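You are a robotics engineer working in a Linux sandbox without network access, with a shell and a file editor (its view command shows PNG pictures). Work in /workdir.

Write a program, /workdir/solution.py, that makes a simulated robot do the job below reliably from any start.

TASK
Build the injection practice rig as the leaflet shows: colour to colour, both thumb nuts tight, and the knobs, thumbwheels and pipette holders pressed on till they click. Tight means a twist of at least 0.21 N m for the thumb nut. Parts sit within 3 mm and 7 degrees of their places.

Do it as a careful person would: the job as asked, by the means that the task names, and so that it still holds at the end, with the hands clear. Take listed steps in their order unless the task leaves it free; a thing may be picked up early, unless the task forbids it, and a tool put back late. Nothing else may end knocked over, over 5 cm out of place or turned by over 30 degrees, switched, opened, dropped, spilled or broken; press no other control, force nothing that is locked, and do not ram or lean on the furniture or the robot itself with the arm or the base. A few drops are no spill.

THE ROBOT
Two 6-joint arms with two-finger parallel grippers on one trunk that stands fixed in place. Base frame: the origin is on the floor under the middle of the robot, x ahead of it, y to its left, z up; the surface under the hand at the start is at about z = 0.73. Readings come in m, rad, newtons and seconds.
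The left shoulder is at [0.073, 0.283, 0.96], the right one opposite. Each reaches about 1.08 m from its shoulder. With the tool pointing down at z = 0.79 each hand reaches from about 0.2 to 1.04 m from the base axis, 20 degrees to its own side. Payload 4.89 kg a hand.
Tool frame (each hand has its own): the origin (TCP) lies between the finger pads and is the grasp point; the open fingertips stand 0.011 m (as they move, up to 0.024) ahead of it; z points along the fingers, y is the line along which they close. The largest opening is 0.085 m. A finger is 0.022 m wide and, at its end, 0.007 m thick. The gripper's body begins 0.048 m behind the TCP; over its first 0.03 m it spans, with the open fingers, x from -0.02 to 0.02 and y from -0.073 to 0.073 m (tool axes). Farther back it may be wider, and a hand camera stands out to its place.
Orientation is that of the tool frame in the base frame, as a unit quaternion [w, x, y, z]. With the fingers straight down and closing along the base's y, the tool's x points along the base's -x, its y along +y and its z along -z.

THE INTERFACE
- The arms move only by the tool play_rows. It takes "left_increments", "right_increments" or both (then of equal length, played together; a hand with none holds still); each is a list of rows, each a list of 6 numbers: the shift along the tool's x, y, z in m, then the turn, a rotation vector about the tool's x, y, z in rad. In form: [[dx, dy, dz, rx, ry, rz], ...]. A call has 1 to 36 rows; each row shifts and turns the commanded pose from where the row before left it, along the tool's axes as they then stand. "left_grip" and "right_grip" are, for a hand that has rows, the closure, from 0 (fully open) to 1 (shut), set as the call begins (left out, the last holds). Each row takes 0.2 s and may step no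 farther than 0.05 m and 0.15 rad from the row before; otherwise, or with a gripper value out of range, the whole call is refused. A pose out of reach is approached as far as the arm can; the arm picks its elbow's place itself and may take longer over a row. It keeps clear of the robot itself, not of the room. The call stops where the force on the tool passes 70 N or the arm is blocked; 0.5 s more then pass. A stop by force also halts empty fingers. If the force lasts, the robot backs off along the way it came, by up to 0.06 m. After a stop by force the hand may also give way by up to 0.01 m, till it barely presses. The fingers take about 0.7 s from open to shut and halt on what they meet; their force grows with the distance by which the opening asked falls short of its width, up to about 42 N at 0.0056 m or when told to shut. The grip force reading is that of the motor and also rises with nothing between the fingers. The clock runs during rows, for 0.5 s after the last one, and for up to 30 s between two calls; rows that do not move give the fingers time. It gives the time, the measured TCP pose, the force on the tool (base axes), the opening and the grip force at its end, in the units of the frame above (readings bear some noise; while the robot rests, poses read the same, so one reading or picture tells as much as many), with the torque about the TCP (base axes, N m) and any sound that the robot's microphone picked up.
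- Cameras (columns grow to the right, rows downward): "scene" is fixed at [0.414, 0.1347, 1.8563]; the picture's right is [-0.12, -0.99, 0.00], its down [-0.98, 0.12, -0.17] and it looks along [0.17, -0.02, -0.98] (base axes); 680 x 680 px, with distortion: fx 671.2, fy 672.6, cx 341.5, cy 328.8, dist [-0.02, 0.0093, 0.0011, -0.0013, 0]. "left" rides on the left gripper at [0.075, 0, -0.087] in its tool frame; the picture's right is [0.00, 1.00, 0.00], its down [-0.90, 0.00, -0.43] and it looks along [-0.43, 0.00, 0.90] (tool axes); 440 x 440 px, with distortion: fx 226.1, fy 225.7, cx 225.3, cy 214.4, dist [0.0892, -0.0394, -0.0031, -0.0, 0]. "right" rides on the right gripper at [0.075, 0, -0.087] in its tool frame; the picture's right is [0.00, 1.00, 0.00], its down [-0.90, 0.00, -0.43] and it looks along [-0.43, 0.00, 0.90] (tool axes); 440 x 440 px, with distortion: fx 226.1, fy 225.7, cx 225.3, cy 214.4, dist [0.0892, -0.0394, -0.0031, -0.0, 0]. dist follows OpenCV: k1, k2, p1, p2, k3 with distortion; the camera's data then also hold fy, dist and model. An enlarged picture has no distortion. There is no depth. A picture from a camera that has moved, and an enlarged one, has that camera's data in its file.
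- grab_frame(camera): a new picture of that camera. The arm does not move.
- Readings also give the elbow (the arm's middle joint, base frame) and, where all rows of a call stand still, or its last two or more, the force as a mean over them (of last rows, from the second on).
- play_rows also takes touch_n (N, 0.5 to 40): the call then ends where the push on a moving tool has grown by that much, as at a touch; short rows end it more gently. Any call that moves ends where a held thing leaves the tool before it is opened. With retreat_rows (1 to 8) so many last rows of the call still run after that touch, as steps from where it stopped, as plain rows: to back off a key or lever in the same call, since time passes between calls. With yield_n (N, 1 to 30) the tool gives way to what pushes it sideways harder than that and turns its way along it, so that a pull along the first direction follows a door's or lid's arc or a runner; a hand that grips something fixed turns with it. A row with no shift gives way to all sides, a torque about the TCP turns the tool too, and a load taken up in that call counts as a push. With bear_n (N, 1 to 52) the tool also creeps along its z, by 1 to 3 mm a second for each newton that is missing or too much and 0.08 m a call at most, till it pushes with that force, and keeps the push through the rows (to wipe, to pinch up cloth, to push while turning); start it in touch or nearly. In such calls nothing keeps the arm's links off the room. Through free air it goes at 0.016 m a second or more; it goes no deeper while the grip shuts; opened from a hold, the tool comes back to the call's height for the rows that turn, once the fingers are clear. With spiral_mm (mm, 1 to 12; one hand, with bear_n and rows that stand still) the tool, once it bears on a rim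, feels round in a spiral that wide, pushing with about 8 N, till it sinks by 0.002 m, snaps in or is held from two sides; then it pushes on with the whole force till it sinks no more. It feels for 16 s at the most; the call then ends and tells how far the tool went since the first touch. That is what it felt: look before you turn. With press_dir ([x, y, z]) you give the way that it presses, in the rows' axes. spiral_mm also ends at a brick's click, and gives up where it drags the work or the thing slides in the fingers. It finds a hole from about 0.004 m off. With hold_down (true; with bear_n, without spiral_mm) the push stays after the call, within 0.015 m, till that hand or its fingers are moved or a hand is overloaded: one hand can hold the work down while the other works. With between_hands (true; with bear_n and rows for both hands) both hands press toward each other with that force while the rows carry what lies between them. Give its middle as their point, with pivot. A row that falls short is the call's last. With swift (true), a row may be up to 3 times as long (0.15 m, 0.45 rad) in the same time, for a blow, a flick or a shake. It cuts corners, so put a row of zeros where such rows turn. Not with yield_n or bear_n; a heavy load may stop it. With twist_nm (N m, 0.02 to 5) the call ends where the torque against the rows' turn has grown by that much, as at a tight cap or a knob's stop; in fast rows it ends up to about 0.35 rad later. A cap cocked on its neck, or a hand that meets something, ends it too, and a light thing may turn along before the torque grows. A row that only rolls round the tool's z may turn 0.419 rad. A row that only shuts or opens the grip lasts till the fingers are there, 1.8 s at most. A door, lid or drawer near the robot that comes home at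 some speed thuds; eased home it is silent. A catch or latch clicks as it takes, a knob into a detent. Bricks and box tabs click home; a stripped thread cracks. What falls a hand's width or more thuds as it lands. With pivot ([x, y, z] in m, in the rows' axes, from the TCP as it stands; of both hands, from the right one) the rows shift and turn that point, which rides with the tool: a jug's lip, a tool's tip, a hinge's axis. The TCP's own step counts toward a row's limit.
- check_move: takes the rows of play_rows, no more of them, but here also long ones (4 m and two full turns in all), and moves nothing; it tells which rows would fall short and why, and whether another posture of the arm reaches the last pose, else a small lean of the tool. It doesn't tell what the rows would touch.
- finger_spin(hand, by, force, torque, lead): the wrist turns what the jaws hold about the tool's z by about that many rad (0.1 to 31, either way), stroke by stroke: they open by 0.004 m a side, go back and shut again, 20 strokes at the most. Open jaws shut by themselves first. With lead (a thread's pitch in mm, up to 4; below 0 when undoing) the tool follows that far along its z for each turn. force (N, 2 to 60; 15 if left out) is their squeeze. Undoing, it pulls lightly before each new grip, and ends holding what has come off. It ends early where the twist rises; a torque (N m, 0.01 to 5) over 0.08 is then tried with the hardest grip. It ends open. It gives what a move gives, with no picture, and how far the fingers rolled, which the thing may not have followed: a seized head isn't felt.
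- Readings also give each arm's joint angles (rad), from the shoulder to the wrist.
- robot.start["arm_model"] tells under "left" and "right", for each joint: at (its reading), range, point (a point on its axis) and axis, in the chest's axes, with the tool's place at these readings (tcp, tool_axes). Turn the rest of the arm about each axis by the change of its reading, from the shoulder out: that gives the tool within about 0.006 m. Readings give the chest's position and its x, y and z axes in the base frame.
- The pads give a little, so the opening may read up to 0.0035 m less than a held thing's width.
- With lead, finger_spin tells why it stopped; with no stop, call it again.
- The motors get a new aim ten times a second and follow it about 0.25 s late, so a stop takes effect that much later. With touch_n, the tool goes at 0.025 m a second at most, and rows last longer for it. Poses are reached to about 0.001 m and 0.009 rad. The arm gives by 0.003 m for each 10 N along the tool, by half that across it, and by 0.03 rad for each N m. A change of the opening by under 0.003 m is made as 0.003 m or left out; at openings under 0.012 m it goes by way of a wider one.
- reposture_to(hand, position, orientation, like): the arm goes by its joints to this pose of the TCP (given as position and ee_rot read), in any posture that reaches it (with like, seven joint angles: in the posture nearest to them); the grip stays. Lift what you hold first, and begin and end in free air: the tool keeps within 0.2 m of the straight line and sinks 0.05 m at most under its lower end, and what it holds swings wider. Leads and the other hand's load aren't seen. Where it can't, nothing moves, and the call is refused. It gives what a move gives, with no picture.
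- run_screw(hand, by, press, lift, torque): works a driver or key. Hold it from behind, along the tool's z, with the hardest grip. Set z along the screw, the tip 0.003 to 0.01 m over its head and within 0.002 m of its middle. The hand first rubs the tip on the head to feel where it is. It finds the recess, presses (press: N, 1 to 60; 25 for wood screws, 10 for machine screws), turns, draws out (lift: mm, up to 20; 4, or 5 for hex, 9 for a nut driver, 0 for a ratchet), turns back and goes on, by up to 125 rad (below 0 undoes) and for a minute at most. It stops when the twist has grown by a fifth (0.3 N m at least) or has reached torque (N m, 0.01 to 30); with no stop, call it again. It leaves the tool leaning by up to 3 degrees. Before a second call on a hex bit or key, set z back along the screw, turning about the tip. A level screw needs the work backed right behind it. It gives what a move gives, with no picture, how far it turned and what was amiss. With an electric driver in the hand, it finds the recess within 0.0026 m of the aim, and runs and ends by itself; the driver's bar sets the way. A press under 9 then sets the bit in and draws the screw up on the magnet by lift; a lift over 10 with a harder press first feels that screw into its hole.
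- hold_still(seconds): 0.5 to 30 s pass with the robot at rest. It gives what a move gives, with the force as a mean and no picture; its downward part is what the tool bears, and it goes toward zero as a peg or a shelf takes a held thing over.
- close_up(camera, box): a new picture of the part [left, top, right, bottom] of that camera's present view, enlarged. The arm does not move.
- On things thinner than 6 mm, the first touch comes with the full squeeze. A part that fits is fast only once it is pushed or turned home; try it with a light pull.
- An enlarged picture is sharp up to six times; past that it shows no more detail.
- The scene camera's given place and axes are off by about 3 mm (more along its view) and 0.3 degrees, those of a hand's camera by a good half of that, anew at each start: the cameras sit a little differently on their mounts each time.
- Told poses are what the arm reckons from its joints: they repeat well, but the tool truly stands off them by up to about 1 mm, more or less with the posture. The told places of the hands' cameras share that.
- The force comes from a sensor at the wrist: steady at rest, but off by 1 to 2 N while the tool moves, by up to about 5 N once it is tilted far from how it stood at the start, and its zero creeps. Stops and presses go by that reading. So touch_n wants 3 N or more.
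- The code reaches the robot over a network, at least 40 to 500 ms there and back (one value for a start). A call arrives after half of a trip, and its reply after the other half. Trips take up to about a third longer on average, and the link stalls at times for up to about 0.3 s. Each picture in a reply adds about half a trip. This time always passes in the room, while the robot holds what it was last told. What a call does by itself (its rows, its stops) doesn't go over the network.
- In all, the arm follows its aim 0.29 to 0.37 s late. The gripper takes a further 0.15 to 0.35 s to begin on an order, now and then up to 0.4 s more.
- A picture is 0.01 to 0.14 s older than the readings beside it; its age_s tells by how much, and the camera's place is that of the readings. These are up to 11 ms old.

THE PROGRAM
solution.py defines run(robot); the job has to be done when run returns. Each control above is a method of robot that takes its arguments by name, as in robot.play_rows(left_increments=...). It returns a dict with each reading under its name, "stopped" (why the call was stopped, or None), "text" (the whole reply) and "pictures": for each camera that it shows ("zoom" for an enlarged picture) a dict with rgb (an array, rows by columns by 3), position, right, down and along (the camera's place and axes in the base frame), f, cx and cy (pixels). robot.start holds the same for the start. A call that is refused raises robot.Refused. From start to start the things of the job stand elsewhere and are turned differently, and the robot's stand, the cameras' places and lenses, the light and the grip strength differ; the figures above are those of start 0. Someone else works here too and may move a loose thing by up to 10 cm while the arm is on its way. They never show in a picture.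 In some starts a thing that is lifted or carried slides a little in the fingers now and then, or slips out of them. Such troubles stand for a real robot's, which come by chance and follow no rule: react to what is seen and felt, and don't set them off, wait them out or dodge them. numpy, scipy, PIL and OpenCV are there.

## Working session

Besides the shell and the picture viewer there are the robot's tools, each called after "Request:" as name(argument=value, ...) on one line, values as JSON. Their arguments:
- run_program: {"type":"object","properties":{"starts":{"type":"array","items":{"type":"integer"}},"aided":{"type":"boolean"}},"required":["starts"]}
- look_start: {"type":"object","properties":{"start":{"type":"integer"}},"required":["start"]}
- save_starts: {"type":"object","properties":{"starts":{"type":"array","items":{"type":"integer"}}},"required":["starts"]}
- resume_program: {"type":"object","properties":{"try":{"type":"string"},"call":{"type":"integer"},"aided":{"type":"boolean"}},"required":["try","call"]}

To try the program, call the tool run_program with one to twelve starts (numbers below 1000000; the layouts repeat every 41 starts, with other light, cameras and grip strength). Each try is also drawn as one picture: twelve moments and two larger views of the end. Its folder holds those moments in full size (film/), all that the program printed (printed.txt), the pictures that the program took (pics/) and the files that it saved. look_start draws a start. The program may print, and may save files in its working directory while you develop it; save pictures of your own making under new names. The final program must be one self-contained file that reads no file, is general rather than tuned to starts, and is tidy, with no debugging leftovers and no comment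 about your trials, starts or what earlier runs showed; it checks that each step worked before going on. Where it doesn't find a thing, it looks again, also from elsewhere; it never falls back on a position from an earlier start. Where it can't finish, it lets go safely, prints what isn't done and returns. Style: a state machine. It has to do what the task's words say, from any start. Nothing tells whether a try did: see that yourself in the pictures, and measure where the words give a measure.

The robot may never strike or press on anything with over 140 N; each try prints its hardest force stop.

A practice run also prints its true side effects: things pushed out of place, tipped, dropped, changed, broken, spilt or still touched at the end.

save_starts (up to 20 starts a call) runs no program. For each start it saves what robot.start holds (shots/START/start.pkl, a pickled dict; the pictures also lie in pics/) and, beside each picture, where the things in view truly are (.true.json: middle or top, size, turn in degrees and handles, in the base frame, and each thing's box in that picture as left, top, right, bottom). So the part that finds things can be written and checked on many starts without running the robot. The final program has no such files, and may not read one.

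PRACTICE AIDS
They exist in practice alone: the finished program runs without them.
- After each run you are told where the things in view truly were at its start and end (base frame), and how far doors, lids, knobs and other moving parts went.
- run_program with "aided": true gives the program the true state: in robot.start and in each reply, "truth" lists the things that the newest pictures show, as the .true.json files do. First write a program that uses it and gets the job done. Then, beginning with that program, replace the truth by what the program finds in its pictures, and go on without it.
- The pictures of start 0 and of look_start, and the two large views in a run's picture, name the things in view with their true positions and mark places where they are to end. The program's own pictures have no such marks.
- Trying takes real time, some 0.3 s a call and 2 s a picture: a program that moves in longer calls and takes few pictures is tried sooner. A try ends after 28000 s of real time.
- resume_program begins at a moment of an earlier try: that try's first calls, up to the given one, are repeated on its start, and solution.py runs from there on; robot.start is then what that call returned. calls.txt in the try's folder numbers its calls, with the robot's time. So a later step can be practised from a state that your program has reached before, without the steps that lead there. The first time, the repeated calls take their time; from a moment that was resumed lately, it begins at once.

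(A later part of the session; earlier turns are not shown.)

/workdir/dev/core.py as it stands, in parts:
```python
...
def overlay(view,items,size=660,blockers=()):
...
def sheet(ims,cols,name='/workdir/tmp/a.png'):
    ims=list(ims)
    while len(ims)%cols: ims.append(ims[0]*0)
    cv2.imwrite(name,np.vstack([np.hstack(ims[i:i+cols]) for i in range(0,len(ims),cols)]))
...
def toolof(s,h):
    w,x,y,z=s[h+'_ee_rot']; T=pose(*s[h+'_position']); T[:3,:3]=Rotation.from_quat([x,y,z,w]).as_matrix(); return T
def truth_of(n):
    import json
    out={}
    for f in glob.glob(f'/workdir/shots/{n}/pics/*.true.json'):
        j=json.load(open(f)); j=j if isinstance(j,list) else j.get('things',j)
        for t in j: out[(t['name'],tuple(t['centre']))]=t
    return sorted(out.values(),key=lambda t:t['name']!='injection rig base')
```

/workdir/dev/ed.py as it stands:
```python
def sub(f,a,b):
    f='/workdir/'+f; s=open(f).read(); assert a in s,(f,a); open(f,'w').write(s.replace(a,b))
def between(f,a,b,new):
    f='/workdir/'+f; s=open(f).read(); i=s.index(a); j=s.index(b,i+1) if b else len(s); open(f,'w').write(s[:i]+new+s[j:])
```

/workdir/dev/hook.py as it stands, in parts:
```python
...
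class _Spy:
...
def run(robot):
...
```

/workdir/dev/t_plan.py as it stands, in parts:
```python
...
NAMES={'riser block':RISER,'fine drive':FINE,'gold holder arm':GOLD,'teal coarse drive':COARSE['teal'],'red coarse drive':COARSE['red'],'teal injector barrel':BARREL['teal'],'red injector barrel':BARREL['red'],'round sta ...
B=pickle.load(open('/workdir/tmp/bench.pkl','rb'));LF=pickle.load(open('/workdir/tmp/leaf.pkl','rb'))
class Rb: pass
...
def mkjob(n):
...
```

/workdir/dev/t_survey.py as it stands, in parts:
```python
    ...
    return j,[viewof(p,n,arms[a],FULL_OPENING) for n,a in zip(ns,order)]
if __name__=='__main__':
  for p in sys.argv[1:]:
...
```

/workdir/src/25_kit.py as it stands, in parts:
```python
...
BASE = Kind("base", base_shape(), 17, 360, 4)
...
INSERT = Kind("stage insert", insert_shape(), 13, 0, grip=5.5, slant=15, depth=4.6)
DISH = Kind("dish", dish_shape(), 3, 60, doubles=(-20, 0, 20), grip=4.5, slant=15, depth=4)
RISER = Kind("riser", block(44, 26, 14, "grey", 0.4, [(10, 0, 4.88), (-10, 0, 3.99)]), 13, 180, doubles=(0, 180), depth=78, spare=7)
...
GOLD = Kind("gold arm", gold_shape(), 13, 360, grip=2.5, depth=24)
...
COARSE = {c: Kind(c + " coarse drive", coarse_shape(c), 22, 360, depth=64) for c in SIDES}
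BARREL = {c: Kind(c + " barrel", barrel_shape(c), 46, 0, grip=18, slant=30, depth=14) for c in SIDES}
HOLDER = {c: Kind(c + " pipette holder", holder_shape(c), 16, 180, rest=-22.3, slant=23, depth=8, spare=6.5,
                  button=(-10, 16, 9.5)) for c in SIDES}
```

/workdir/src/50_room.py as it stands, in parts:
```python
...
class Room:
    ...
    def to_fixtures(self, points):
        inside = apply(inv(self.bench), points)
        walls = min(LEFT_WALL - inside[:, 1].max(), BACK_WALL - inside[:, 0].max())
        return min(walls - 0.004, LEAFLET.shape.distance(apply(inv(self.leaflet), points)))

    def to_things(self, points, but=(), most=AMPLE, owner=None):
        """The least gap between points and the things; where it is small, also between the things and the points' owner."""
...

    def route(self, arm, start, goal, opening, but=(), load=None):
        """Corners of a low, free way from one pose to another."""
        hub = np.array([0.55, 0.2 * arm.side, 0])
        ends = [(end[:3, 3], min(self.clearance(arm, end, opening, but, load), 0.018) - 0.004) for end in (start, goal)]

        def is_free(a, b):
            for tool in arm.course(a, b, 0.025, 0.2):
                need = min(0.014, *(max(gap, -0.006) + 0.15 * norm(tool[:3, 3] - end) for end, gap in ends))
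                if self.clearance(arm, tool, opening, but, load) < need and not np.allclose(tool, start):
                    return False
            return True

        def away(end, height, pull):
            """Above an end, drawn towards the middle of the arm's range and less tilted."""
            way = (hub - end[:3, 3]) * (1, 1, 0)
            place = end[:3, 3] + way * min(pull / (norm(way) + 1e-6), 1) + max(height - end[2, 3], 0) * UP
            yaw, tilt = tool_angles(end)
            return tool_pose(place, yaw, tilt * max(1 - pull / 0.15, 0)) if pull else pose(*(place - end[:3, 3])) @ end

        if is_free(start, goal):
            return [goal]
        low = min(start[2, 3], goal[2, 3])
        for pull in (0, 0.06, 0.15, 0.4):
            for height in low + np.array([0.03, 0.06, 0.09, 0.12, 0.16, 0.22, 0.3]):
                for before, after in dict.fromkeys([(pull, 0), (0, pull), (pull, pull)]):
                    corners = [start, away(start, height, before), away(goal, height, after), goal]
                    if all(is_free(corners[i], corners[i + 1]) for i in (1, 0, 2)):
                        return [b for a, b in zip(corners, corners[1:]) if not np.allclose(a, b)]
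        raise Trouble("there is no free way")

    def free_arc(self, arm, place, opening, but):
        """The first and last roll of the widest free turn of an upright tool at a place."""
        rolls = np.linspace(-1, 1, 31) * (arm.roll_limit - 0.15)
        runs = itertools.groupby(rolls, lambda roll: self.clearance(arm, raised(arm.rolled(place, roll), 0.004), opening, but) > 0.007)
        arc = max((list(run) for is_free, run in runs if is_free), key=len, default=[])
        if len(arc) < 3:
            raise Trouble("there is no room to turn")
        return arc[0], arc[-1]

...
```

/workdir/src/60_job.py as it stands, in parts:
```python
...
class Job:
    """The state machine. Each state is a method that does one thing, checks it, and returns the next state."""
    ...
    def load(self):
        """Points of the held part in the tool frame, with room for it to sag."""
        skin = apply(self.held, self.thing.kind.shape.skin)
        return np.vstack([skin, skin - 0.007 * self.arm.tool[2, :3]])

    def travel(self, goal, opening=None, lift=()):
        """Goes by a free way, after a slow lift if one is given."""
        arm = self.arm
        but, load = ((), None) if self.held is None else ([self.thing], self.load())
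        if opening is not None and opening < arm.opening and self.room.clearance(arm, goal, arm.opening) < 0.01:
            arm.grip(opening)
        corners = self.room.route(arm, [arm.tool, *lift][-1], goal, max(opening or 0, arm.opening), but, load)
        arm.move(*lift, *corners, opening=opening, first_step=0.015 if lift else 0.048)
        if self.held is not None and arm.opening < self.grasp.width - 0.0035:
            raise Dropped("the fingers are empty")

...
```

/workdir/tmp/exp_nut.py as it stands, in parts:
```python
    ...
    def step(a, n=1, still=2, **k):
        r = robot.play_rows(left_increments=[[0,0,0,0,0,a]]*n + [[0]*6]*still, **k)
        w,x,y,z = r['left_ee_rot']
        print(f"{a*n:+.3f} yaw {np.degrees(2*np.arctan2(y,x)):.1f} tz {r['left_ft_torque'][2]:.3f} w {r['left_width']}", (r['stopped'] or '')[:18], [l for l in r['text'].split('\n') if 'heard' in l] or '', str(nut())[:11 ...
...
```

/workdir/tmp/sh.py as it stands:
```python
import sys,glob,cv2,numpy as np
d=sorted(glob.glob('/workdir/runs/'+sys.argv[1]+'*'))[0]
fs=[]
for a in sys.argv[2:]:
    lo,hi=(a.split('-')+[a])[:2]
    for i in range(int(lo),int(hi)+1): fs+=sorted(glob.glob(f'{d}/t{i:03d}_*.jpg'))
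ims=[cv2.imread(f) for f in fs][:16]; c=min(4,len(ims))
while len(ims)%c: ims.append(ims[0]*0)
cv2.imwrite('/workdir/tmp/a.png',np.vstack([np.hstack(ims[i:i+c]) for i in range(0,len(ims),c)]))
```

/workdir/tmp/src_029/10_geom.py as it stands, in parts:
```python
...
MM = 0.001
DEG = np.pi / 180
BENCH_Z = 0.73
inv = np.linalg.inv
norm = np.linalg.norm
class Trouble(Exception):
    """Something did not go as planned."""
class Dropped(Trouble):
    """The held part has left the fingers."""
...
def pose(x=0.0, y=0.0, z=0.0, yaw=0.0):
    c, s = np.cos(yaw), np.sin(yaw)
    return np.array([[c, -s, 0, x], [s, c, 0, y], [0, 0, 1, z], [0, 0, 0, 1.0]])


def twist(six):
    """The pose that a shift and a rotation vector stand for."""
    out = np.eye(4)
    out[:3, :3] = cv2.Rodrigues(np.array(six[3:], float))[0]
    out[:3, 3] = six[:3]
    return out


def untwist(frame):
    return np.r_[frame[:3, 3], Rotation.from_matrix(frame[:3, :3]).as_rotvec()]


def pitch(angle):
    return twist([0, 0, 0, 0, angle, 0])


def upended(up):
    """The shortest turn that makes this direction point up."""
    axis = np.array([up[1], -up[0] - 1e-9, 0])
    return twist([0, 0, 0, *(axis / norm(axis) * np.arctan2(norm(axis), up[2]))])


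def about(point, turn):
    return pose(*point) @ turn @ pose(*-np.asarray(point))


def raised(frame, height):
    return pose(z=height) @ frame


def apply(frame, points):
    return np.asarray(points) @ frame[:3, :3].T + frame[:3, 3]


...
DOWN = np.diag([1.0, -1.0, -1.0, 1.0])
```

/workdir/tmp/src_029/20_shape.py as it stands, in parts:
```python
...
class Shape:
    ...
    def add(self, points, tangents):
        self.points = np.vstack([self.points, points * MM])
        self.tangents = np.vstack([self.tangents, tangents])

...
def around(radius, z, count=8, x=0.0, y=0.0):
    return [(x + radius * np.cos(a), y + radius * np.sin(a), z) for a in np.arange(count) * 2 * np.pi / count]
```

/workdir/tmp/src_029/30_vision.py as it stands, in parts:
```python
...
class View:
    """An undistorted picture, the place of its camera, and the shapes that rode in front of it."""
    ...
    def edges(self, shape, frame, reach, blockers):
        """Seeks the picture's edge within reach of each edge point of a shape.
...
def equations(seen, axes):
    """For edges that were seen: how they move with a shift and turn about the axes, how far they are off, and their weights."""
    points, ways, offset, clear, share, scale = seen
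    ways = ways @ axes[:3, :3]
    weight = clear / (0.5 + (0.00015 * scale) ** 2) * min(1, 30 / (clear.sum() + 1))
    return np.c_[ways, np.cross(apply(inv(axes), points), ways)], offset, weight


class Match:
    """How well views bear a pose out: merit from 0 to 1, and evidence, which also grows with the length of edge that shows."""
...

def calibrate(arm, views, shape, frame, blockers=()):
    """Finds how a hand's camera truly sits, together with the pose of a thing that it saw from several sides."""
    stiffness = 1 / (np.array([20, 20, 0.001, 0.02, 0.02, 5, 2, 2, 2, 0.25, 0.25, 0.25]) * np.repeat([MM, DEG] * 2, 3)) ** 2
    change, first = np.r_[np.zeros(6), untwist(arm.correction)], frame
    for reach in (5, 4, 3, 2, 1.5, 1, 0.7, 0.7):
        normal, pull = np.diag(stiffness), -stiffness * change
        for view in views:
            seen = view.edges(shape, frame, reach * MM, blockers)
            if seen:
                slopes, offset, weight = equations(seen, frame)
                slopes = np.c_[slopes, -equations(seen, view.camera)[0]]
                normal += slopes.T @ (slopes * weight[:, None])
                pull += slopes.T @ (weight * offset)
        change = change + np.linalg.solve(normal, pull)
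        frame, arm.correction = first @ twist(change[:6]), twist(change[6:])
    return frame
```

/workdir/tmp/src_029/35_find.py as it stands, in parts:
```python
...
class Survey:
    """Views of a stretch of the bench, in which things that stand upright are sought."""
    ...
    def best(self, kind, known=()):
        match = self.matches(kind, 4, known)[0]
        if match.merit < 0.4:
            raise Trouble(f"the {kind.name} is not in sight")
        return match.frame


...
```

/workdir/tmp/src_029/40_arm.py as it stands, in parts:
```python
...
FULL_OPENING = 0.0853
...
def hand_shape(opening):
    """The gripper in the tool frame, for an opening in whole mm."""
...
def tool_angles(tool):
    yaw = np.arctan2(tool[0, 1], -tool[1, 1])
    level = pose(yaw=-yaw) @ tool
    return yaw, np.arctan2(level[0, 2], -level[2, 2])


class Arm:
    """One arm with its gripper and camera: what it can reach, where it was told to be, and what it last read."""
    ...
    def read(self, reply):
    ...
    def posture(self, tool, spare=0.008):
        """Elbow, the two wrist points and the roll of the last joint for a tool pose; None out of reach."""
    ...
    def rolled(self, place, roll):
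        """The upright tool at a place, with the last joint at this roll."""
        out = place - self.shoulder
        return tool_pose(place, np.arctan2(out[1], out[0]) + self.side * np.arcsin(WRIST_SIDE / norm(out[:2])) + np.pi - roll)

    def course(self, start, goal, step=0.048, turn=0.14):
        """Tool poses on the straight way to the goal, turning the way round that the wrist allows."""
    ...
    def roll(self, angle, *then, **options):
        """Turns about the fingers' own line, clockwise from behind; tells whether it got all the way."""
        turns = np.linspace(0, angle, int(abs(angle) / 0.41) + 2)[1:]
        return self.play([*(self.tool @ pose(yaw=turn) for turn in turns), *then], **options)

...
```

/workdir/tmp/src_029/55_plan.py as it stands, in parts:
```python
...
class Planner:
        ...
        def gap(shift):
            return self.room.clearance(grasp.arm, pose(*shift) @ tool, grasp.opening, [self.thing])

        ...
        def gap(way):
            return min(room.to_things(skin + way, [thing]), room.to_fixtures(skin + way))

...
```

View /workdir/runs/030_start8/film.png

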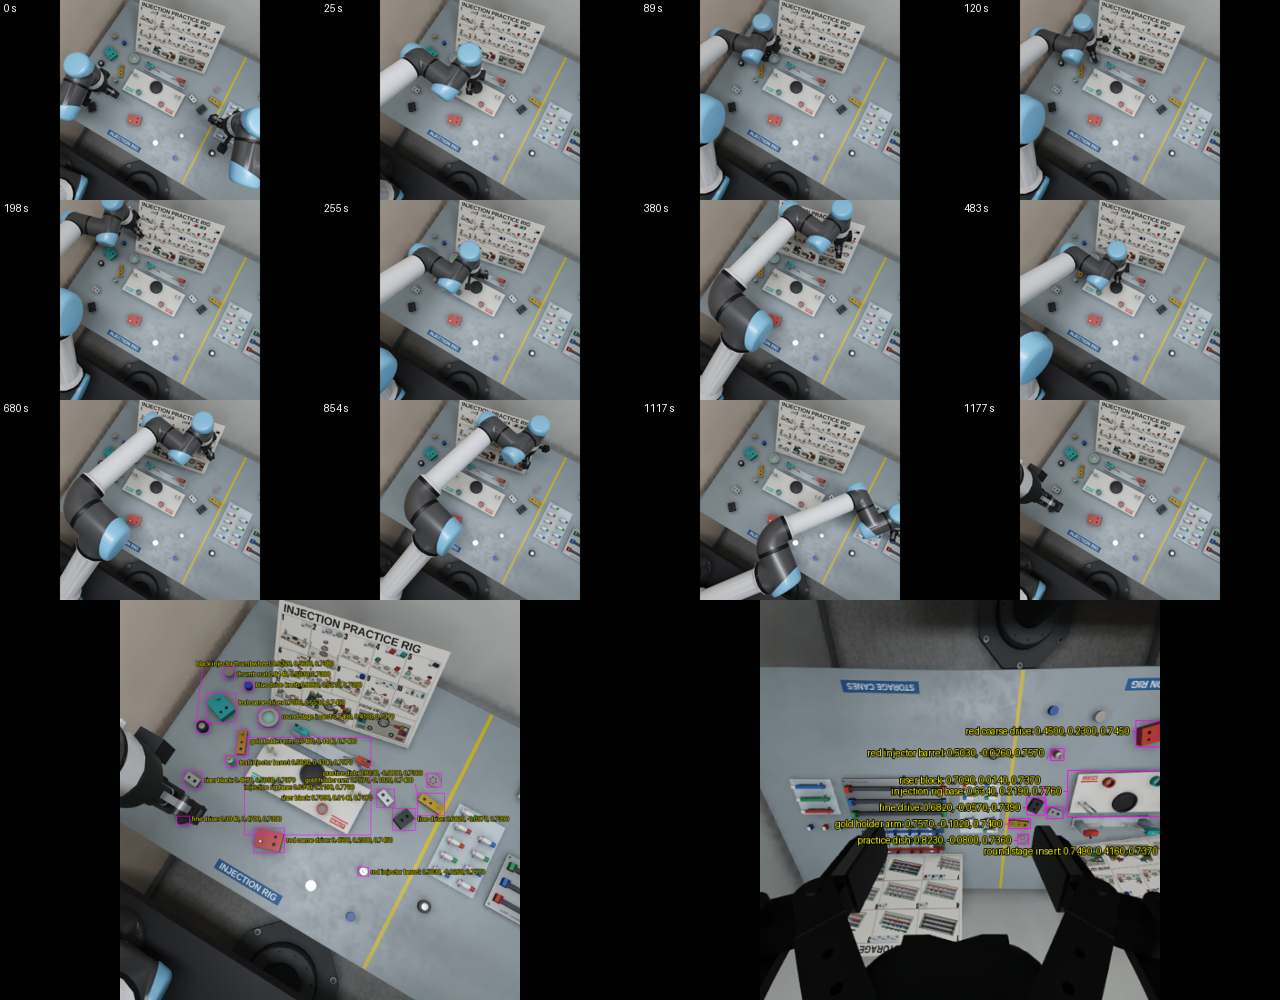

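```bash
cd /workdir && cat > dev/replay.py <<'E'
# replays the recorded pictures of a run through the present sources, with a perfect arm
import os,sys,json,glob,pickle
run_,ncalls=sys.argv[1],int(sys.argv[2])
os.makedirs('/workdir/tmp/rp',exist_ok=True); os.chdir('/workdir/tmp/rp'); os.system('rm -f *')
UPTO='60'; exec(open('/workdir/dev/core.py').read()); exec(open('/workdir/dev/hook.py').read())
class Stop(Exception): pass
class Fake:
    class Refused(Exception): pass
    def __init__(s):
        s.start=pickle.load(open(f'/workdir/shots/{run_.split("start")[1]}/start.pkl','rb')); s.r=dict(s.start); s.n=0
        s.pics=sorted(glob.glob(f'/workdir/runs/{run_}/pics/*_zoom.png'),key=lambda f:int(f.split('/')[-1].split('_')[0]))
    def tick(s):
        s.n+=1
        if s.n>ncalls: raise Stop
    def close_up(s,camera,box):
        s.tick(); f=s.pics.pop(0); j=json.load(open(f[:-3]+'json')); j['rgb']=cv2.imread(f)[:,:,::-1]
        if camera!='scene':
            a=next(a for a in job.arms if a.name==camera); d=norm((a.tool@a.mount)[:3,3]-j['position'])
            if d>0.01: print('diverged at',s.n,d); raise Stop
        return {'pictures':{'zoom':j},'text':'','stopped':None}
    def play_rows(s,**k):
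        s.tick(); h='left' if 'left_increments' in k else 'right'; T=toolof(s.r,h)
        for r in k[h+'_increments']: T=T@twist(r)
        s.r[h+'_position']=T[:3,3].tolist(); s.r[h+'_ee_rot']=np.roll(Rotation.from_matrix(T[:3,:3]).as_quat(),1).tolist()
        if h+'_grip' in k: s.r[h+'_width']=(1-k[h+'_grip'])*FULL_OPENING
        return dict(s.r)
job=Job(_Spy(Fake()))
try: job.run()
except Stop: pass
E
python dev/replay.py 030_start8 70; cut -c1-330 tmp/rp/trace.txt; python tmp/sh.py /workdir/tmp/rp 1-5 2>&1 | tail -1
```

```text
diverged at 53 0.02611880783867908
    1 survey stage ins:71 dish:84,84 riser:81,76,89,82,53 teal coar:78,46 red coars:77,45 fine driv:81,78,86,77,60 gold arm:73,80,51,51,50 thumb nut:77,66,56,57,73 knob:88,87,46 teal barr:71 red barre:75 thumbwhee:94,78,54,49,47
      [94.2 0.8 58.3 -6.3 0.0 179.6] [-95.6 0.3 58.3 0.0 4.0 -0.7] missing=[]
== call 38 t=0 cpu=22 real=20 stage insert
    2 plan stage insert left w58 o72 ang [-164.   -0.] tcp [-0. -0. 25.]
    3 approach merit 0.50/186
    4 examine merit 0.43/558 ev 3.0 alt 2.8 at [74.9 41.7 0.8] lie=[0.00 0.00 1.00]
IndexError: list index out of range
```

```bash
cd /workdir && sed -i "s|^d=.*|d=sys.argv[1] if sys.argv[1][0]=='/' else sorted(glob.glob('/workdir/runs/'+sys.argv[1]+'*'))[0]|" tmp/sh.py; python tmp/sh.py /workdir/tmp/rp 1-5
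```

```text
(no output)
```

View /workdir/tmp/a.png

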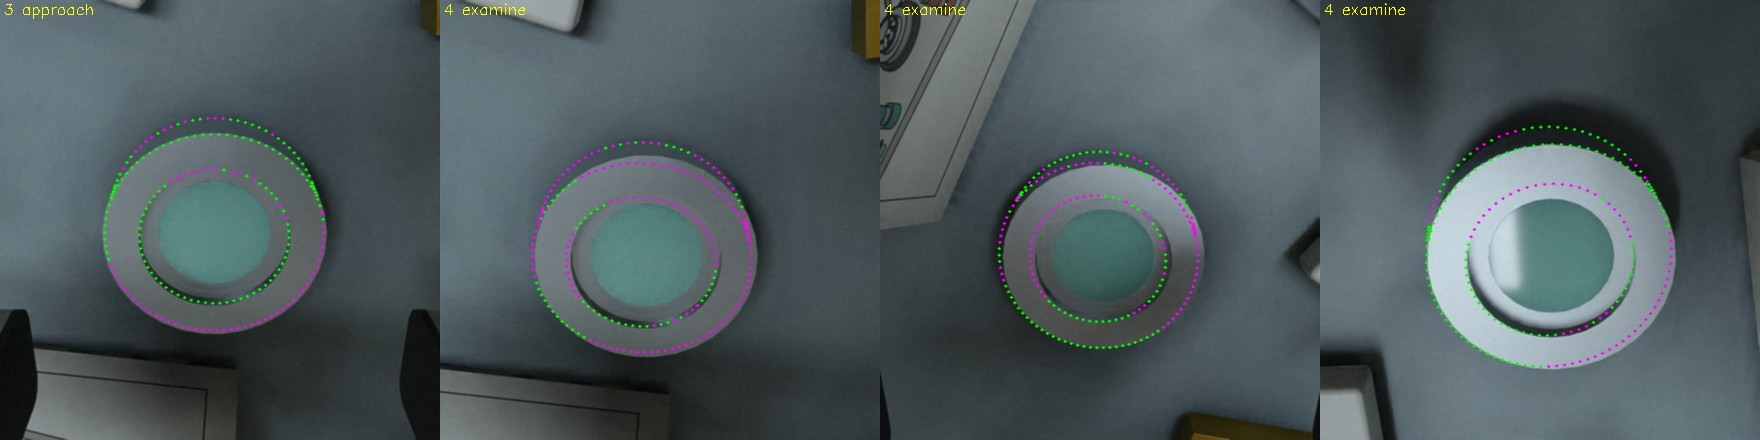

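```bash
cd /workdir && cat > dev/t_cal.py <<'E'
import os,sys,json,glob,pickle,types
UPTO='60'; exec(open('/workdir/dev/core.py').read())
np.set_printoptions(precision=2,suppress=True,linewidth=170); U6=np.repeat([MM,DEG],3)
def calviews(run_):
    start=pickle.load(open(f'/workdir/shots/{run_.split("start")[1]}/start.pkl','rb')); rb=types.SimpleNamespace(start=start)
    arms={n:Arm(rb,n) for n in ('left','right')}
    pics=sorted(glob.glob(f'/workdir/runs/{run_}/pics/*_zoom.png'),key=lambda f:int(f.split('/')[-1].split('_')[0]))[3:25]
    out={'left':[],'right':[]}
    for f,a in zip(pics,['right']*8+['left']*11+['right']*3):
        j=json.load(open(f[:-3]+'json')); j['rgb']=cv2.imread(f)[:,:,::-1]; arm=arms[a]
        v=View(j,arm); v.tool=v.told@inv(arm.mount); v.riders=[(hand_shape(85),v.tool)]; out[a].append(v)
    t=truth_of(int(run_.split("start")[1]))[0]
    return arms,out,pose(*t['centre'][:2],BENCH_Z,t['yaw']*DEG)
RUNS=['022_start3']+[os.path.basename(d) for d in sorted(glob.glob('/workdir/runs/029*')+glob.glob('/workdir/runs/030*'))]
if __name__=='__main__':
  for r in sys.argv[1:] or RUNS:
    arms,views,true=calviews(r)
    f=Survey(views['right'][:8]+views['left'][:8],true[:3,3],0.25).best(BASE); f0=f; ims=[]
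    for a in ('left','right'):
        vs=views[a][8:]; f=calibrate(arms[a],vs,BASE.shape,f)
        print(r,a[0],untwist(arms[a].correction)/U6,(untwist(inv(f0)@f)/U6)[[0,1,5]],np.array([Match([v],BASE.shape,f).merit for v in vs]),np.array([tool_angles(v.tool)[0]/DEG for v in vs]).round())
        ims+=[overlay(v,[(BASE.shape,f)],640) for v in vs]
    sheet(ims,3)
E
python dev/t_cal.py; python dev/t_cal.py 030_start8 >/dev/null
```

```text
022_start3 l [ 0.02  1.27 -2.54 -0.06  0.07  0.03] [-3.28 -0.81  0.57] [0.81 0.78 0.  ] [-89. -89.  -9.]
022_start3 r [ 0.01  1.47 -3.03 -0.04 -0.09 -0.05] [-3.66 -2.1   1.35] [0.82 0.76 0.82] [-90. -90. -91.]
029_start0 l [-1.32  0.41  0.24  0.07 -0.07 -0.01] [-2.18  1.1   0.08] [0.94 0.95 0.96] [ 110.  180. -110.]
029_start0 r [ 1.78  0.92  1.23 -0.12  0.12  0.03] [-1.96  0.99  0.21] [0.95 0.94 0.94] [ 110.  180. -110.]
029_start1 l [-2.34 -1.14  0.48 -0.04 -0.04  0.04] [ 1.5  -1.32  0.38] [0.94 0.94 0.95] [ 110.  180. -110.]
029_start1 r [ 0.81  0.14  1.27  0.17 -0.07 -0.08] [ 1.3  -1.27  0.19] [0.95 0.93 0.93] [ 110. -180. -110.]
029_start12 l [-0.1  -0.03 -0.49  0.13 -0.09 -0.04] [-0.1  -0.61  0.21] [0.93 0.92 0.94] [ 110.  180. -110.]
029_start12 r [ 2.49 -0.5   0.82 -0.04  0.22  0.04] [-0.46 -0.88  0.09] [0.95 0.95 0.96] [ 110.  180. -110.]
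029_start2 l [-0.74 -0.66 -3.12  0.   -0.05 -0.  ] [-0.05  0.79  0.56] [0.95 0.95 0.95] [ 110.  180. -110.]
029_start2 r [ 0.54 -0.27  0.71 -0.03  0.08  0.02] [ 0.33 -0.1   0.57] [0.95 0.94 0.96] [ 110. -180. -110.]
030_start10 l [-2.51 -1.73 -4.36  0.16  0.09  0.11] [ 2.42 -3.4   0.28] [0.94 0.94 0.95] [ 110.  180. -110.]
030_start10 r [-0.75 -2.15  0.91  0.17 -0.02  0.01] [ 2.2  -3.66  0.47] [0.95 0.95 0.96] [ 110. -180. -110.]
030_start13 l [-1.38 -0.48  1.56 -0.19 -0.06  0.  ] [-1.12  0.46 -0.29] [0.94 0.93 0.95] [ 110.  180. -110.]
030_start13 r [ 0.29  0.32 -0.34  0.01  0.11  0.04] [-0.17  0.69 -0.55] [0.95 0.95 0.96] [ 110. -180. -110.]
030_start14 l [-2.14 -2.98 -2.67 -0.05 -0.1  -0.  ] [ 2.15 -1.54  0.61] [0.94 0.93 0.95] [ 110.  180. -110.]
030_start14 r [ 1.33 -0.14  1.16 -0.13  0.04  0.05] [ 1.85 -1.18  0.83] [0.95 0.92 0.94] [ 110. -180. -110.]
030_start15 l [-0.44  1.06 -1.73 -0.1   0.09  0.05] [-0.68 -0.77 -1.06] [0.94 0.95 0.95] [ 110.  180. -110.]
030_start15 r [ 0.08 -0.81  1.12  0.09  0.07  0.04] [-0.43  0.51 -1.2 ] [0.96 0.96 0.96] [ 110. -180. -110.]
030_start16 l [-0.4  -1.22  0.38 -0.02 -0.    0.01] [ 0.47 -2.85 -0.37] [0.94 0.94 0.95] [ 110.  180. -110.]
030_start16 r [-0.52 -1.75 -1.33  0.26 -0.02 -0.01] [ 0.54 -2.38 -0.65] [0.96 0.94 0.96] [ 110. -180. -110.]
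030_start19 l [-0.35  1.16  3.44 -0.24  0.01  0.01] [ 2.93  1.22 -0.09] [0.96 0.95 0.95] [ 110. -180. -110.]
030_start19 r [-0.5  -0.36  1.63  0.07 -0.1  -0.04] [ 4.27  0.06 -0.34] [0.96 0.96 0.94] [ 110.  180. -110.]
030_start6 l [-0.64 -0.52  0.97  0.02  0.03  0.03] [-0.56 -0.71 -0.16] [0.94 0.93 0.94] [ 110. -180. -110.]
030_start6 r [ 1.2  -1.24 -2.57 -0.12  0.03 -0.04] [-1.12 -0.89 -0.04] [0.95 0.93 0.93] [ 110.  180. -110.]
030_start8 l [-0.58 -1.78 -0.68 -0.27 -0.4  -0.18] [-0.96 -1.17  0.32] [0.64 0.64 0.62] [ 110. -180. -110.]
030_start8 r [ 3.11 -0.29 -0.22  0.11  0.28  0.06] [-4.54 -1.8   0.06] [0.95 0.94 0.95] [ 110.  180. -110.]
```

View /workdir/tmp/a.png

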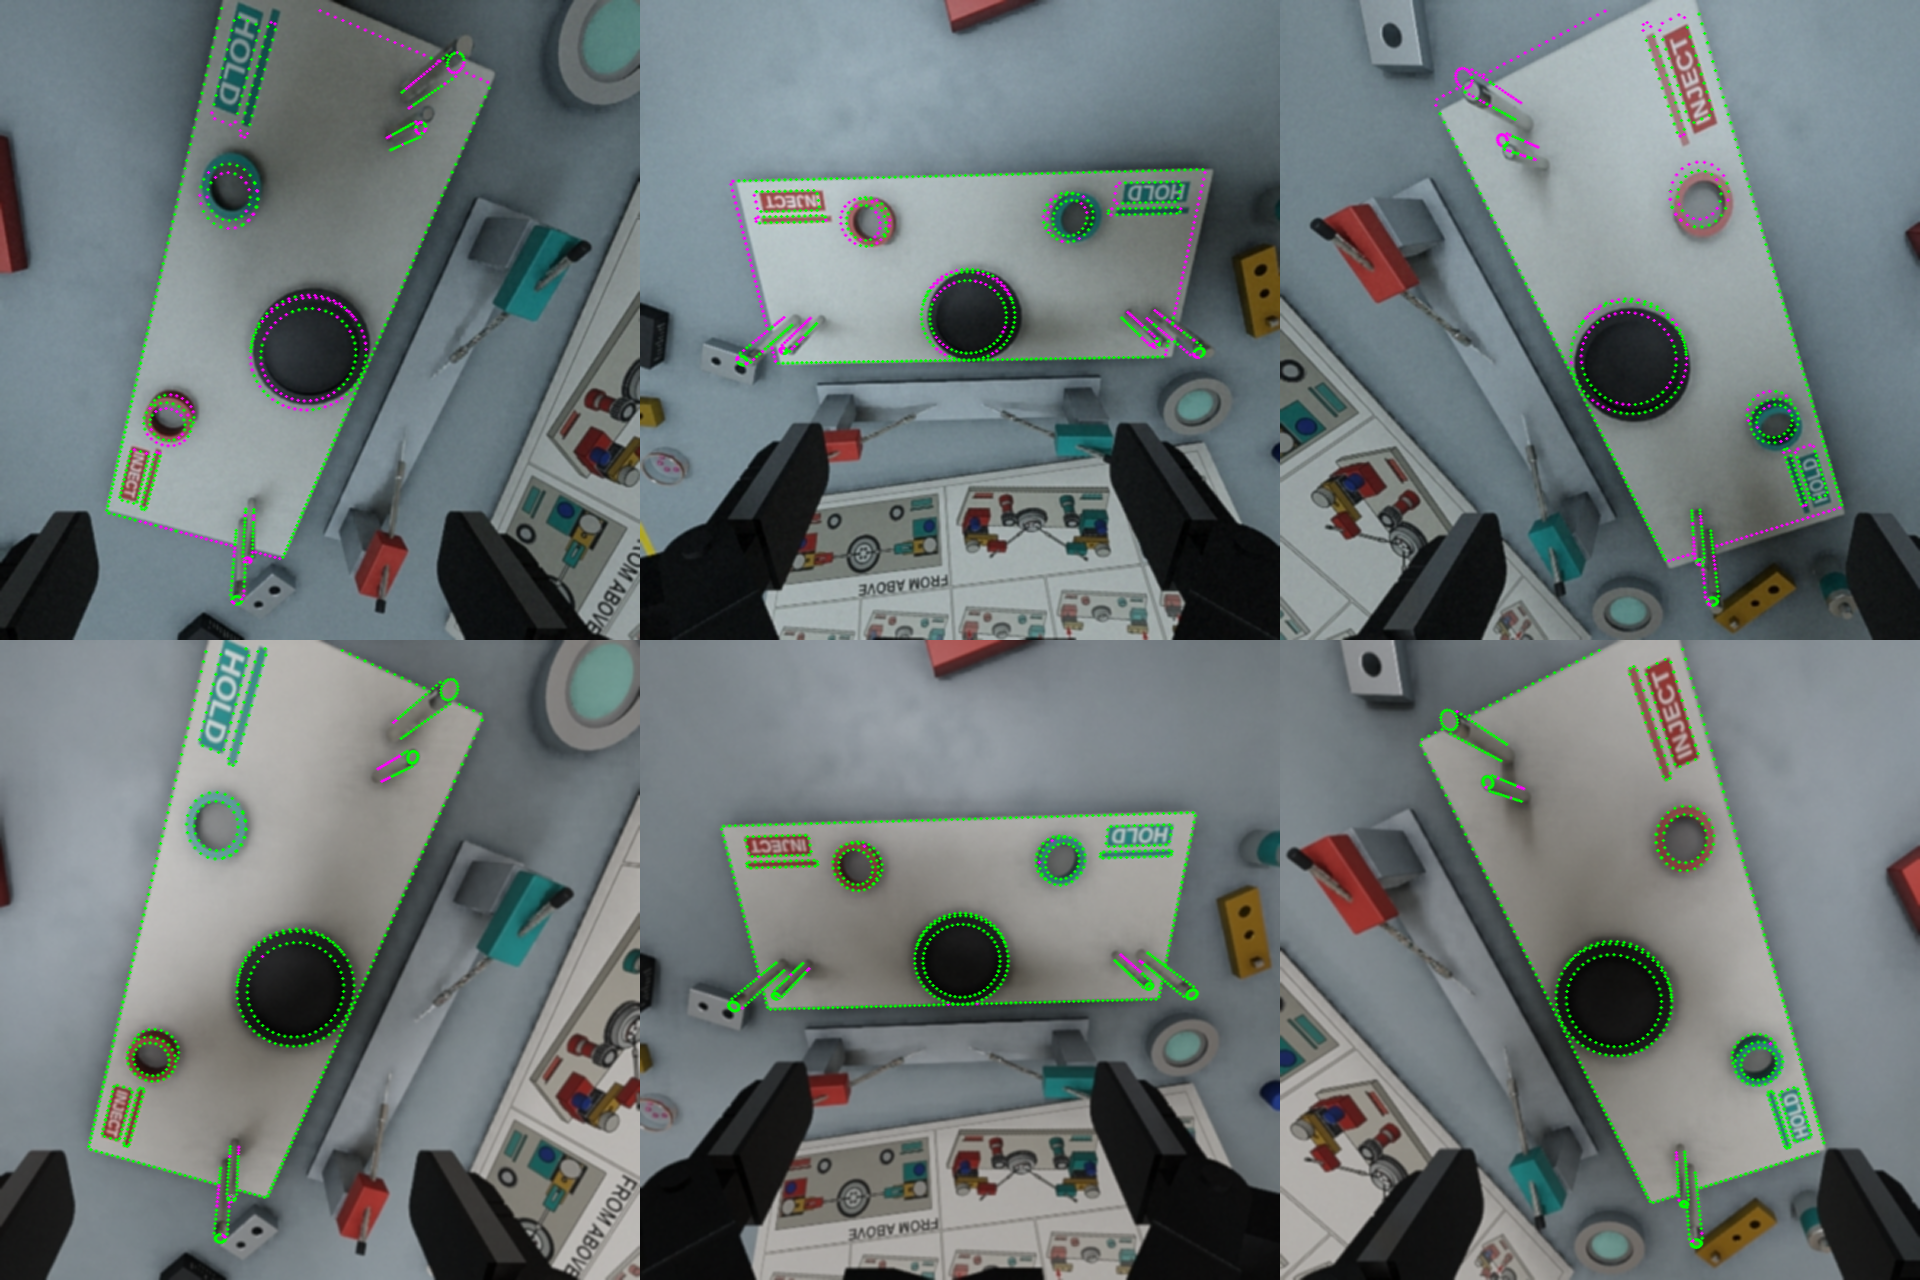

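```bash
cd /workdir && cat > tmp/e.py <<'E'
exec(open('/workdir/dev/ed.py').read())
between('src/30_vision.py','def calibrate(',None,'''def fit_with_camera(arm, views, shape, first, correction):
    """Fits the pose of a thing that stands level, seen from several sides, together with how the hand's camera sits."""
    stiffness = 1 / (np.array([20, 20, 0.001, 0.02, 0.02, 5, 2, 2, 2, 0.25, 0.25, 0.25]) * np.repeat([MM, DEG] * 2, 3)) ** 2
    change, frame, arm.correction = np.r_[np.zeros(6), untwist(correction)], first, correction
    for reach in (6, 5, 4, 4, 3, 3, 2, 1.5, 1, 0.7, 0.7):
        normal, pull = np.diag(stiffness), -stiffness * change
        for view in views:
            seen = view.edges(shape, frame, reach * MM, ())
            if seen:
                slopes, offset, weight = equations(seen, frame)
                slopes = np.c_[slopes, -equations(seen, view.camera)[0]]
                normal += slopes.T @ (slopes * weight[:, None])
                pull += slopes.T @ (weight * offset)
        change = change + np.linalg.solve(normal, pull)
        frame, arm.correction = first @ twist(change[:6]), twist(change[6:])
    return Match(views, shape, frame), arm.correction


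def calibrate(arm, views, shape, frame):
    """Sets a hand's camera right by the best of such fits, begun from several places; gives the thing's pose."""
    for _ in range(3):
        correction = arm.correction
        fits = [fit_with_camera(arm, views, shape, frame @ pose(*shift), correction) for shift in ((0, 0, 0), *around(0.006, 0, 4))]
        match, arm.correction = max(fits, key=lambda found: found[0].merit)
        frame = match.frame
        if match.merit > 0.88:
            break
    if match.merit < 0.7:
        raise Trouble("the pictures of the base do not agree")
    return frame
''')
E
python tmp/e.py; cat > tmp/q.py <<'E'
__name__='x'
exec(open('/workdir/dev/t_cal.py').read())
rng=np.random.default_rng(0)
for r in RUNS[1:]:
    arms,views,true=calviews(r); out=[]; t0=time.time()
    for a in ('left','right'):
        vs=views[a][8:]; f=calibrate(arms[a],vs,BASE.shape,true); c=arms[a].correction
        for i in range(4):
            arms[a].correction=c@twist(rng.normal(size=6)*[2.5,2.5,3.5,.25,.25,.25]*U6)
            try: g=calibrate(arms[a],vs,BASE.shape,f@pose(*rng.normal(size=2)*0.004,0,rng.normal()*DEG)); out.append(round(norm(untwist(inv(c)@arms[a].correction)[:3])*1000,1))
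            except Trouble: out.append(99)
    print(r,np.array(out),f'{(time.time()-t0)/10:.1f}s')
E
python tmp/q.py
```

```text
029_start0 [0.  0.1 0.  0.  0.  0.  0.  0. ] 1.6s
029_start1 [0. 0. 0. 0. 0. 0. 0. 0.] 1.8s
029_start12 [0.  0.1 0.  0.  0.  0.  0.  0. ] 1.4s
029_start2 [0.  0.  0.  0.  0.2 0.  0.  0. ] 1.5s
030_start10 [0. 0. 0. 0. 0. 0. 0. 0.] 1.5s
030_start13 [0.  0.1 0.1 0.  0.  0.  0.  0.1] 1.8s
030_start14 [0. 0. 0. 0. 0. 0. 0. 0.] 1.5s
030_start15 [0. 0. 0. 0. 0. 0. 0. 0.] 1.4s
030_start16 [0. 0. 0. 0. 0. 0. 0. 0.] 1.4s
030_start19 [0.  0.1 0.1 0.  0.  0.  0.  0. ] 1.4s
030_start6 [0.  0.  0.1 0.  0.  0.  0.  0. ] 1.5s
030_start8 [0. 0. 0. 0. 0. 0. 0. 0.] 1.4s
```

```bash
cd /workdir && cat > dev/dry.py <<'E'
# dry run: python dev/dry.py DROPRATE seed...   (seed<26: true layout; else layout seed%26 with parts shuffled among places of all layouts)
import sys,os
os.environ['OMP_NUM_THREADS']=os.environ['OPENBLAS_NUM_THREADS']='1'
_main=__name__; __name__='x'; exec(open('/workdir/dev/t_plan.py').read())
np.set_printoptions(precision=3,suppress=True,linewidth=170)
class M:
    def __init__(s,kind,frame,merit=0.9): s.frame,s.merit,s.extent,s.evidence,s.centre=frame,merit,100,merit,apply(frame,kind.shape.middle)
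W=Rb()
find_near=lambda v,k,f,*a:[M(k,f)]
find_held=lambda v,k,t,h:M(k,t@h)
refined=lambda v,k,f,*a,**kw:M(k,f)
settled=lambda v,k,m,kn:m.frame
def find_anyhow(v,k,mid,half,known,g=()):
    f=W.true.get(W.job.thing,W.job.thing.frame)
    return [M(k,f,0.9 if np.abs(apply(f,k.shape.middle)-mid)[:2].max()<half+0.001 else 0.1)]
Arm.look=lambda s,b=None:None
def lying(kind,x,y,rng,upright=False):
    u=rng.random()
    turn=upended(kind.up) if upright or u<0.4 else DOWN if u<0.55 and kind not in (RISER,*BARREL.values(),*HOLDER.values(),*COARSE.values(),GOLD) else twist([0,0,0,rng.choice([-1,1])*np.pi/2,0,0])
    if kind in (INSERT,DISH,*COARSE.values()) and abs(turn[2,2])<0.5: turn=np.eye(4)
    f=pose(x,y,0,rng.uniform(-3.14,3.14))@turn@pose(*-kind.shape.middle)
    return raised(f,BENCH_Z-apply(f,kind.shape.skin)[:,2].min())
def fits(room,t,f,gap):
    p=apply(raised(f,0.002),t.kind.shape.skin); return min(room.to_things(p,[t],owner=(t.kind.shape,f)),room.to_fixtures(p))>gap and apply(inv(room.bench),f[:3,3])[0]>0.03
def play(s,poses,opening=None,**o):
    job=W.job; st=job.state.__name__; W.calls+=1; W.rows+=len(poses); s.stopped=None
    if W.calls>1500: raise RuntimeError('endless')
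    if any(s.posture(p,0) is None for p in poses): W.log.append('UNREACH:'+st)
    if opening is not None:
        grips=st in ('take','screw','tighten') and opening<job.grasp.width
        s.opening=job.grasp.width if grips else min(opening,FULL_OPENING)
    if st in ('carry','set_down') and job.held is not None and len(poses)>6 and not o:
        W.high.append(max(apply(p@job.held,job.thing.kind.shape.skin)[:,2].min() for p in poses)-BENCH_Z)
        if W.rng.random()<W.rate:
            s.tool=poses[W.rng.integers(len(poses))]
            for i in range(999):
                f=lying(job.thing.kind,*(s.tool[:2,3]+W.rng.normal(size=2)*(0.03+0.001*i)),W.rng)
                if fits(job.room,job.thing,f,0.0005): break
            W.true[job.thing]=f; W.log.append(f'drop:{job.thing.kind.name.split()[-1]}{f[2,2]:.0f}'); s.opening=0; raise Dropped('slip')
    s.tool=poses[-1]
    if 'touch_n' in o: s.tool=raised(s.tool,{'insert':0.003,'set_down':0.002,'press':0.004,'drag':0.006}.get(st,0))
    if st=='push': s.clicked=True
    s.torque=np.array([0,0,0.35*(st=='tighten')])
    return not ('twist_nm' in o)
Arm.play=play
_ex=Job.examine
def examine(s,g):
    r=_ex(s,g)
    if r: W.true.pop(s.thing,None)
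    return r
Job.examine=examine
def trace(s,tag,**k):
    if tag=='TROUBLE' and str(k['why'])!='slip':
        W.log.append(f'T[{s.state.__name__}:{s.thing.kind.name.split()[-1]}:{k["why"]}]')
    if tag in ('set down','drag'): W.log.append(tag[:4])
Job.trace=trace
_print=print
def print(*a,**k):
    if a[0].startswith('Not done'): W.log.append('FAILED '+a[0].split(',')[0])
PLACES=np.array([apply(inv(B[n]),t['centre']) for n in range(26) for t in truth_of(n)[1:] if t['name'] in NAMES])
def dry(seed,rate):
    job=W.job=mkjob(seed%26); room=job.room; job.robot.Refused=KeyError; rng=W.rng=np.random.default_rng(seed); W.rate=rate; W.true={}; W.log=[]; W.calls=W.rows=0; W.high=[]
    loose=[s.thing for s in job.steps if s.kind not in HOLDER.values() and (seed>25 or s.thing.lost)]
    for t in loose: t.lost=True
    for t in loose:
        while t.lost:
            t.frame=lying(t.kind,*(apply(room.bench,rng.choice(PLACES))[:2]+rng.normal(size=2)*0.012),rng,True)
            t.lost=not (fits(room,t,t.frame,0.015) and norm(t.frame[:2,3])<1.13)
    for a in job.arms: a.tool=a.rest
    job.state=job.next_step; t0=time.process_time()
    try: job.run()
    except RuntimeError: W.log.append('ENDLESS '+job.step.name)
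    log=[k if (n:=len(list(g)))==1 else f'{k}x{n}' for k,g in itertools.groupby(W.log)]
    _print(seed,f'{time.process_time()-t0:.0f}s rows {W.rows} high {np.mean(W.high)*1000:.0f}/{max(W.high)*1000:.0f}',' '.join(log)[:420],flush=True)
if _main=='__main__':
    for seed in sys.argv[2:]: dry(int(seed),float(sys.argv[1]))
E
cat > dev/dry2.sh <<'E'
#!/bin/bash
# dry2.sh rate first last
cd /workdir; timeout 570 python dev/dry.py $1 $(seq $2 2 $3) > tmp/o1 2>&1 & timeout 570 python dev/dry.py $1 $(seq $(($2+1)) 2 $3) > tmp/o2 2>&1; wait; cat tmp/o1 tmp/o2 | sort -n -s
E
chmod +x dev/dry2.sh; dev/dry2.sh 0 0 25
```

```text
0 12s rows 1985 high 100/140 set x2
1 28s rows 1950 high 103/140 set  T[approach:nut:there is no free way]x5 set 
2 15s rows 2032 high 99/140 set x3
3 17s rows 2017 high 96/140 set x3
4 26s rows 2083 high 104/140 set x3
5 26s rows 2105 high 100/140 set x3
6 133s rows 919 high 122/140 T[approach:nut:there is no free way]x6 drag T[drag:nut:there is no free way] drag T[drag:nut:there is no free way] drag T[drag:nut:there is no free way] drag T[drag:nut:there is no free way] drag T[drag:nut:there is no free way] drag T[drag:nut:there is no free way] FAILED Not done: thumb nut on the teal side
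7 82s rows 1350 high 111/140 set  dragx6 FAILED Not done: thumb nut on the red side
8 14s rows 2077 high 102/140 T[approach:dish:there is no free way] set x3 T[carry:knob:there is no free way]
9 14s rows 1920 high 102/140 set 
10 10s rows 1867 high 107/140 set 
11 13s rows 2082 high 111/320 set x3
12 16s rows 2096 high 92/140 drag set x3
13 14s rows 2029 high 99/140 set x3 T[approach:barrel:there is no free way]
14 16s rows 2166 high 92/140 set x5
15 20s rows 2014 high 104/140 set x2 T[approach:thumbwheel:there is no free way] T[carry:thumbwheel:there is no free way]x2 set 
16 12s rows 1951 high 107/140 set x2
17 22s rows 2190 high 96/140 set x2 T[approach:nut:there is no free way]x2 set x2
18 16s rows 1919 high 99/140 set x3
20 12s rows 1965 high 107/140 set x2
22 12s rows 2016 high 99/140 set x2
24 20s rows 1957 high 98/140 T[carry:insert:there is no free way]x2 set x2
```

```bash
cd /workdir && cat > tmp/e.py <<'E'
exec(open('/workdir/dev/ed.py').read())
R='src/50_room.py'
between(R,'    def route(','    def free_arc','')
open('/workdir/'+R,'a').write('''

class Route:
    """A free way for one arm from a pose to another. It may pass close to things only near its ends."""

    def __init__(self, room, arm, start, goal, opening, but=(), load=None):
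        self.arm, self.start, self.goal = arm, start, goal
        self.gap = functools.partial(room.clearance, arm, opening=opening, but=but, load=load)
        self.ends = [(end[:3, 3], np.clip(self.gap(end) - 0.004, -0.006, 0.014)) for end in (start, goal)]
        self.bench = room.bench

    def is_free(self, a, b, widening=0.15):
        return np.allclose(a, b) or all(
            self.gap(tool) >= min(0.014, *(gap + widening * norm(tool[:3, 3] - end) for end, gap in self.ends))
            for tool in self.arm.course(a, b, 0.025, 0.2))

    def corners(self):
        """Straight if it can be, else over the top and as low as can be, else by way of the open space before the shoulder."""
        start, goal = self.start, self.goal
        if self.is_free(start, goal):
            return [goal]
        for height in min(start[2, 3], goal[2, 3]) + np.array([0.03, 0.06, 0.09, 0.12, 0.16, 0.22, 0.3]):
            path = [start, *(raised(end, max(height - end[2, 3], 0)) for end in (start, goal)), goal]
            if all(self.is_free(path[i], path[i + 1]) for i in (1, 0, 2)):
                return [b for a, b in zip(path, path[1:]) if not np.allclose(a, b)]
        path = self.way_out(start) + self.way_out(goal)[::-1]
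        ahead, corners = [tool for a, b in zip(path, path[1:]) for tool in self.arm.course(a, b, 0.05, 1)], [start]
        while ahead:
            farthest = next((i for i in range(len(ahead) - 1, 0, -1) if self.is_free(corners[-1], ahead[i])), 0)
            corners, ahead = [*corners, ahead[farthest]], ahead[farthest + 1:]
        return corners[1:]

    def way_out(self, end):
        """Poses that lead, in small steps at first, from an end to the open space."""
        hub = np.array([0.55, 0.2 * self.arm.side, BENCH_Z + 0.22])
        steps = np.vstack([np.eye(5, dtype=int), -np.eye(5, dtype=int)])
        queue, seen = [(0, (0,) * 5, [end])], {(0,) * 5}
        while queue and len(seen) < 1200:
            _, cell, path = heapq.heappop(queue)
            posture = self.arm.posture(path[-1], 0)
            centre = self.arm.rolled(hub, 0.7 * posture[3] if posture else 0)
            if self.is_free(path[-1], centre, 0.05):
                return [*path, centre]
            for new in {tuple(step + cell) for step in steps} - seen:
                seen.add(new)
                tool = about(end[:3, 3], pose(yaw=0.15 * new[3])) @ end @ pitch(0.1 * new[4])
                tool[:3, 3] += 0.02 * self.bench[:3, :3] @ new[:3]
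                if self.is_free(path[-1], tool, 0.05):
                    heapq.heappush(queue, (norm(tool[:3, 3] - hub) - 2 * self.gap(tool), new, [*path, tool]))
        raise Trouble("there is no free way")
''')
sub('src/60_job.py','self.room.route(arm, [arm.tool, *lift][-1], goal, max(opening or 0, arm.opening), but, load)','Route(self.room, arm, [arm.tool, *lift][-1], goal, max(opening or 0, arm.opening), but, load).corners()')
E
python tmp/e.py; cat >> dev/dry.py <<'E'
E
sed -i 's/^def dry(seed,rate):/import faulthandler\ndef dry(seed,rate):\n    faulthandler.dump_traceback_later(200,exit=True)/' dev/dry.py
(python dev/dry.py 0 1 6 8 13 > tmp/o1 2>&1 & python dev/dry.py 0 15 17 24 19 > tmp/o2 2>&1; wait); cat tmp/o1 tmp/o2 | cut -c1-200
```

```text
1 16s rows 1884 high 110/145 set 
6 16s rows 1887 high 118/192 set 
8 16s rows 2069 high 110/193 set x3
13 13s rows 2064 high 103/173 set x3
15 13s rows 1954 high 112/193 set x2
17 19s rows 2186 high 106/193 set x4
24 19s rows 1935 high 105/186 set x2
Timeout (0:03:20)!
Thread 0x00007f687b35b780 (most recent call first):
  File "/workdir/src/20_shape.py", line 102 in distance
  File "/workdir/src/50_room.py", line 47 in to_fixtures
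  File "/workdir/src/50_room.py", line 76 in clearance
  File "/workdir/src/55_plan.py", line 77 in gap
  File "/workdir/src/55_plan.py", line 82 in <genexpr>
  File "/workdir/src/55_plan.py", line 82 in way_in
  File "/workdir/src/55_plan.py", line 127 in grasps
  File "/workdir/src/55_plan.py", line 151 in direct
  File "/workdir/src/55_plan.py", line 181 in <genexpr>
  File "/workdir/src/55_plan.py", line 181 in is_handy
  File "/workdir/src/55_plan.py", line 201 in free_spot
  File "/workdir/src/55_plan.py", line 208 in relay
  File "/workdir/src/60_job.py", line 252 in plan
  File "/workdir/src/60_job.py", line 56 in run
  File "/workdir/dev/dry.py", line 73 in dry
  File "/workdir/dev/dry.py", line 78 in <module>
```

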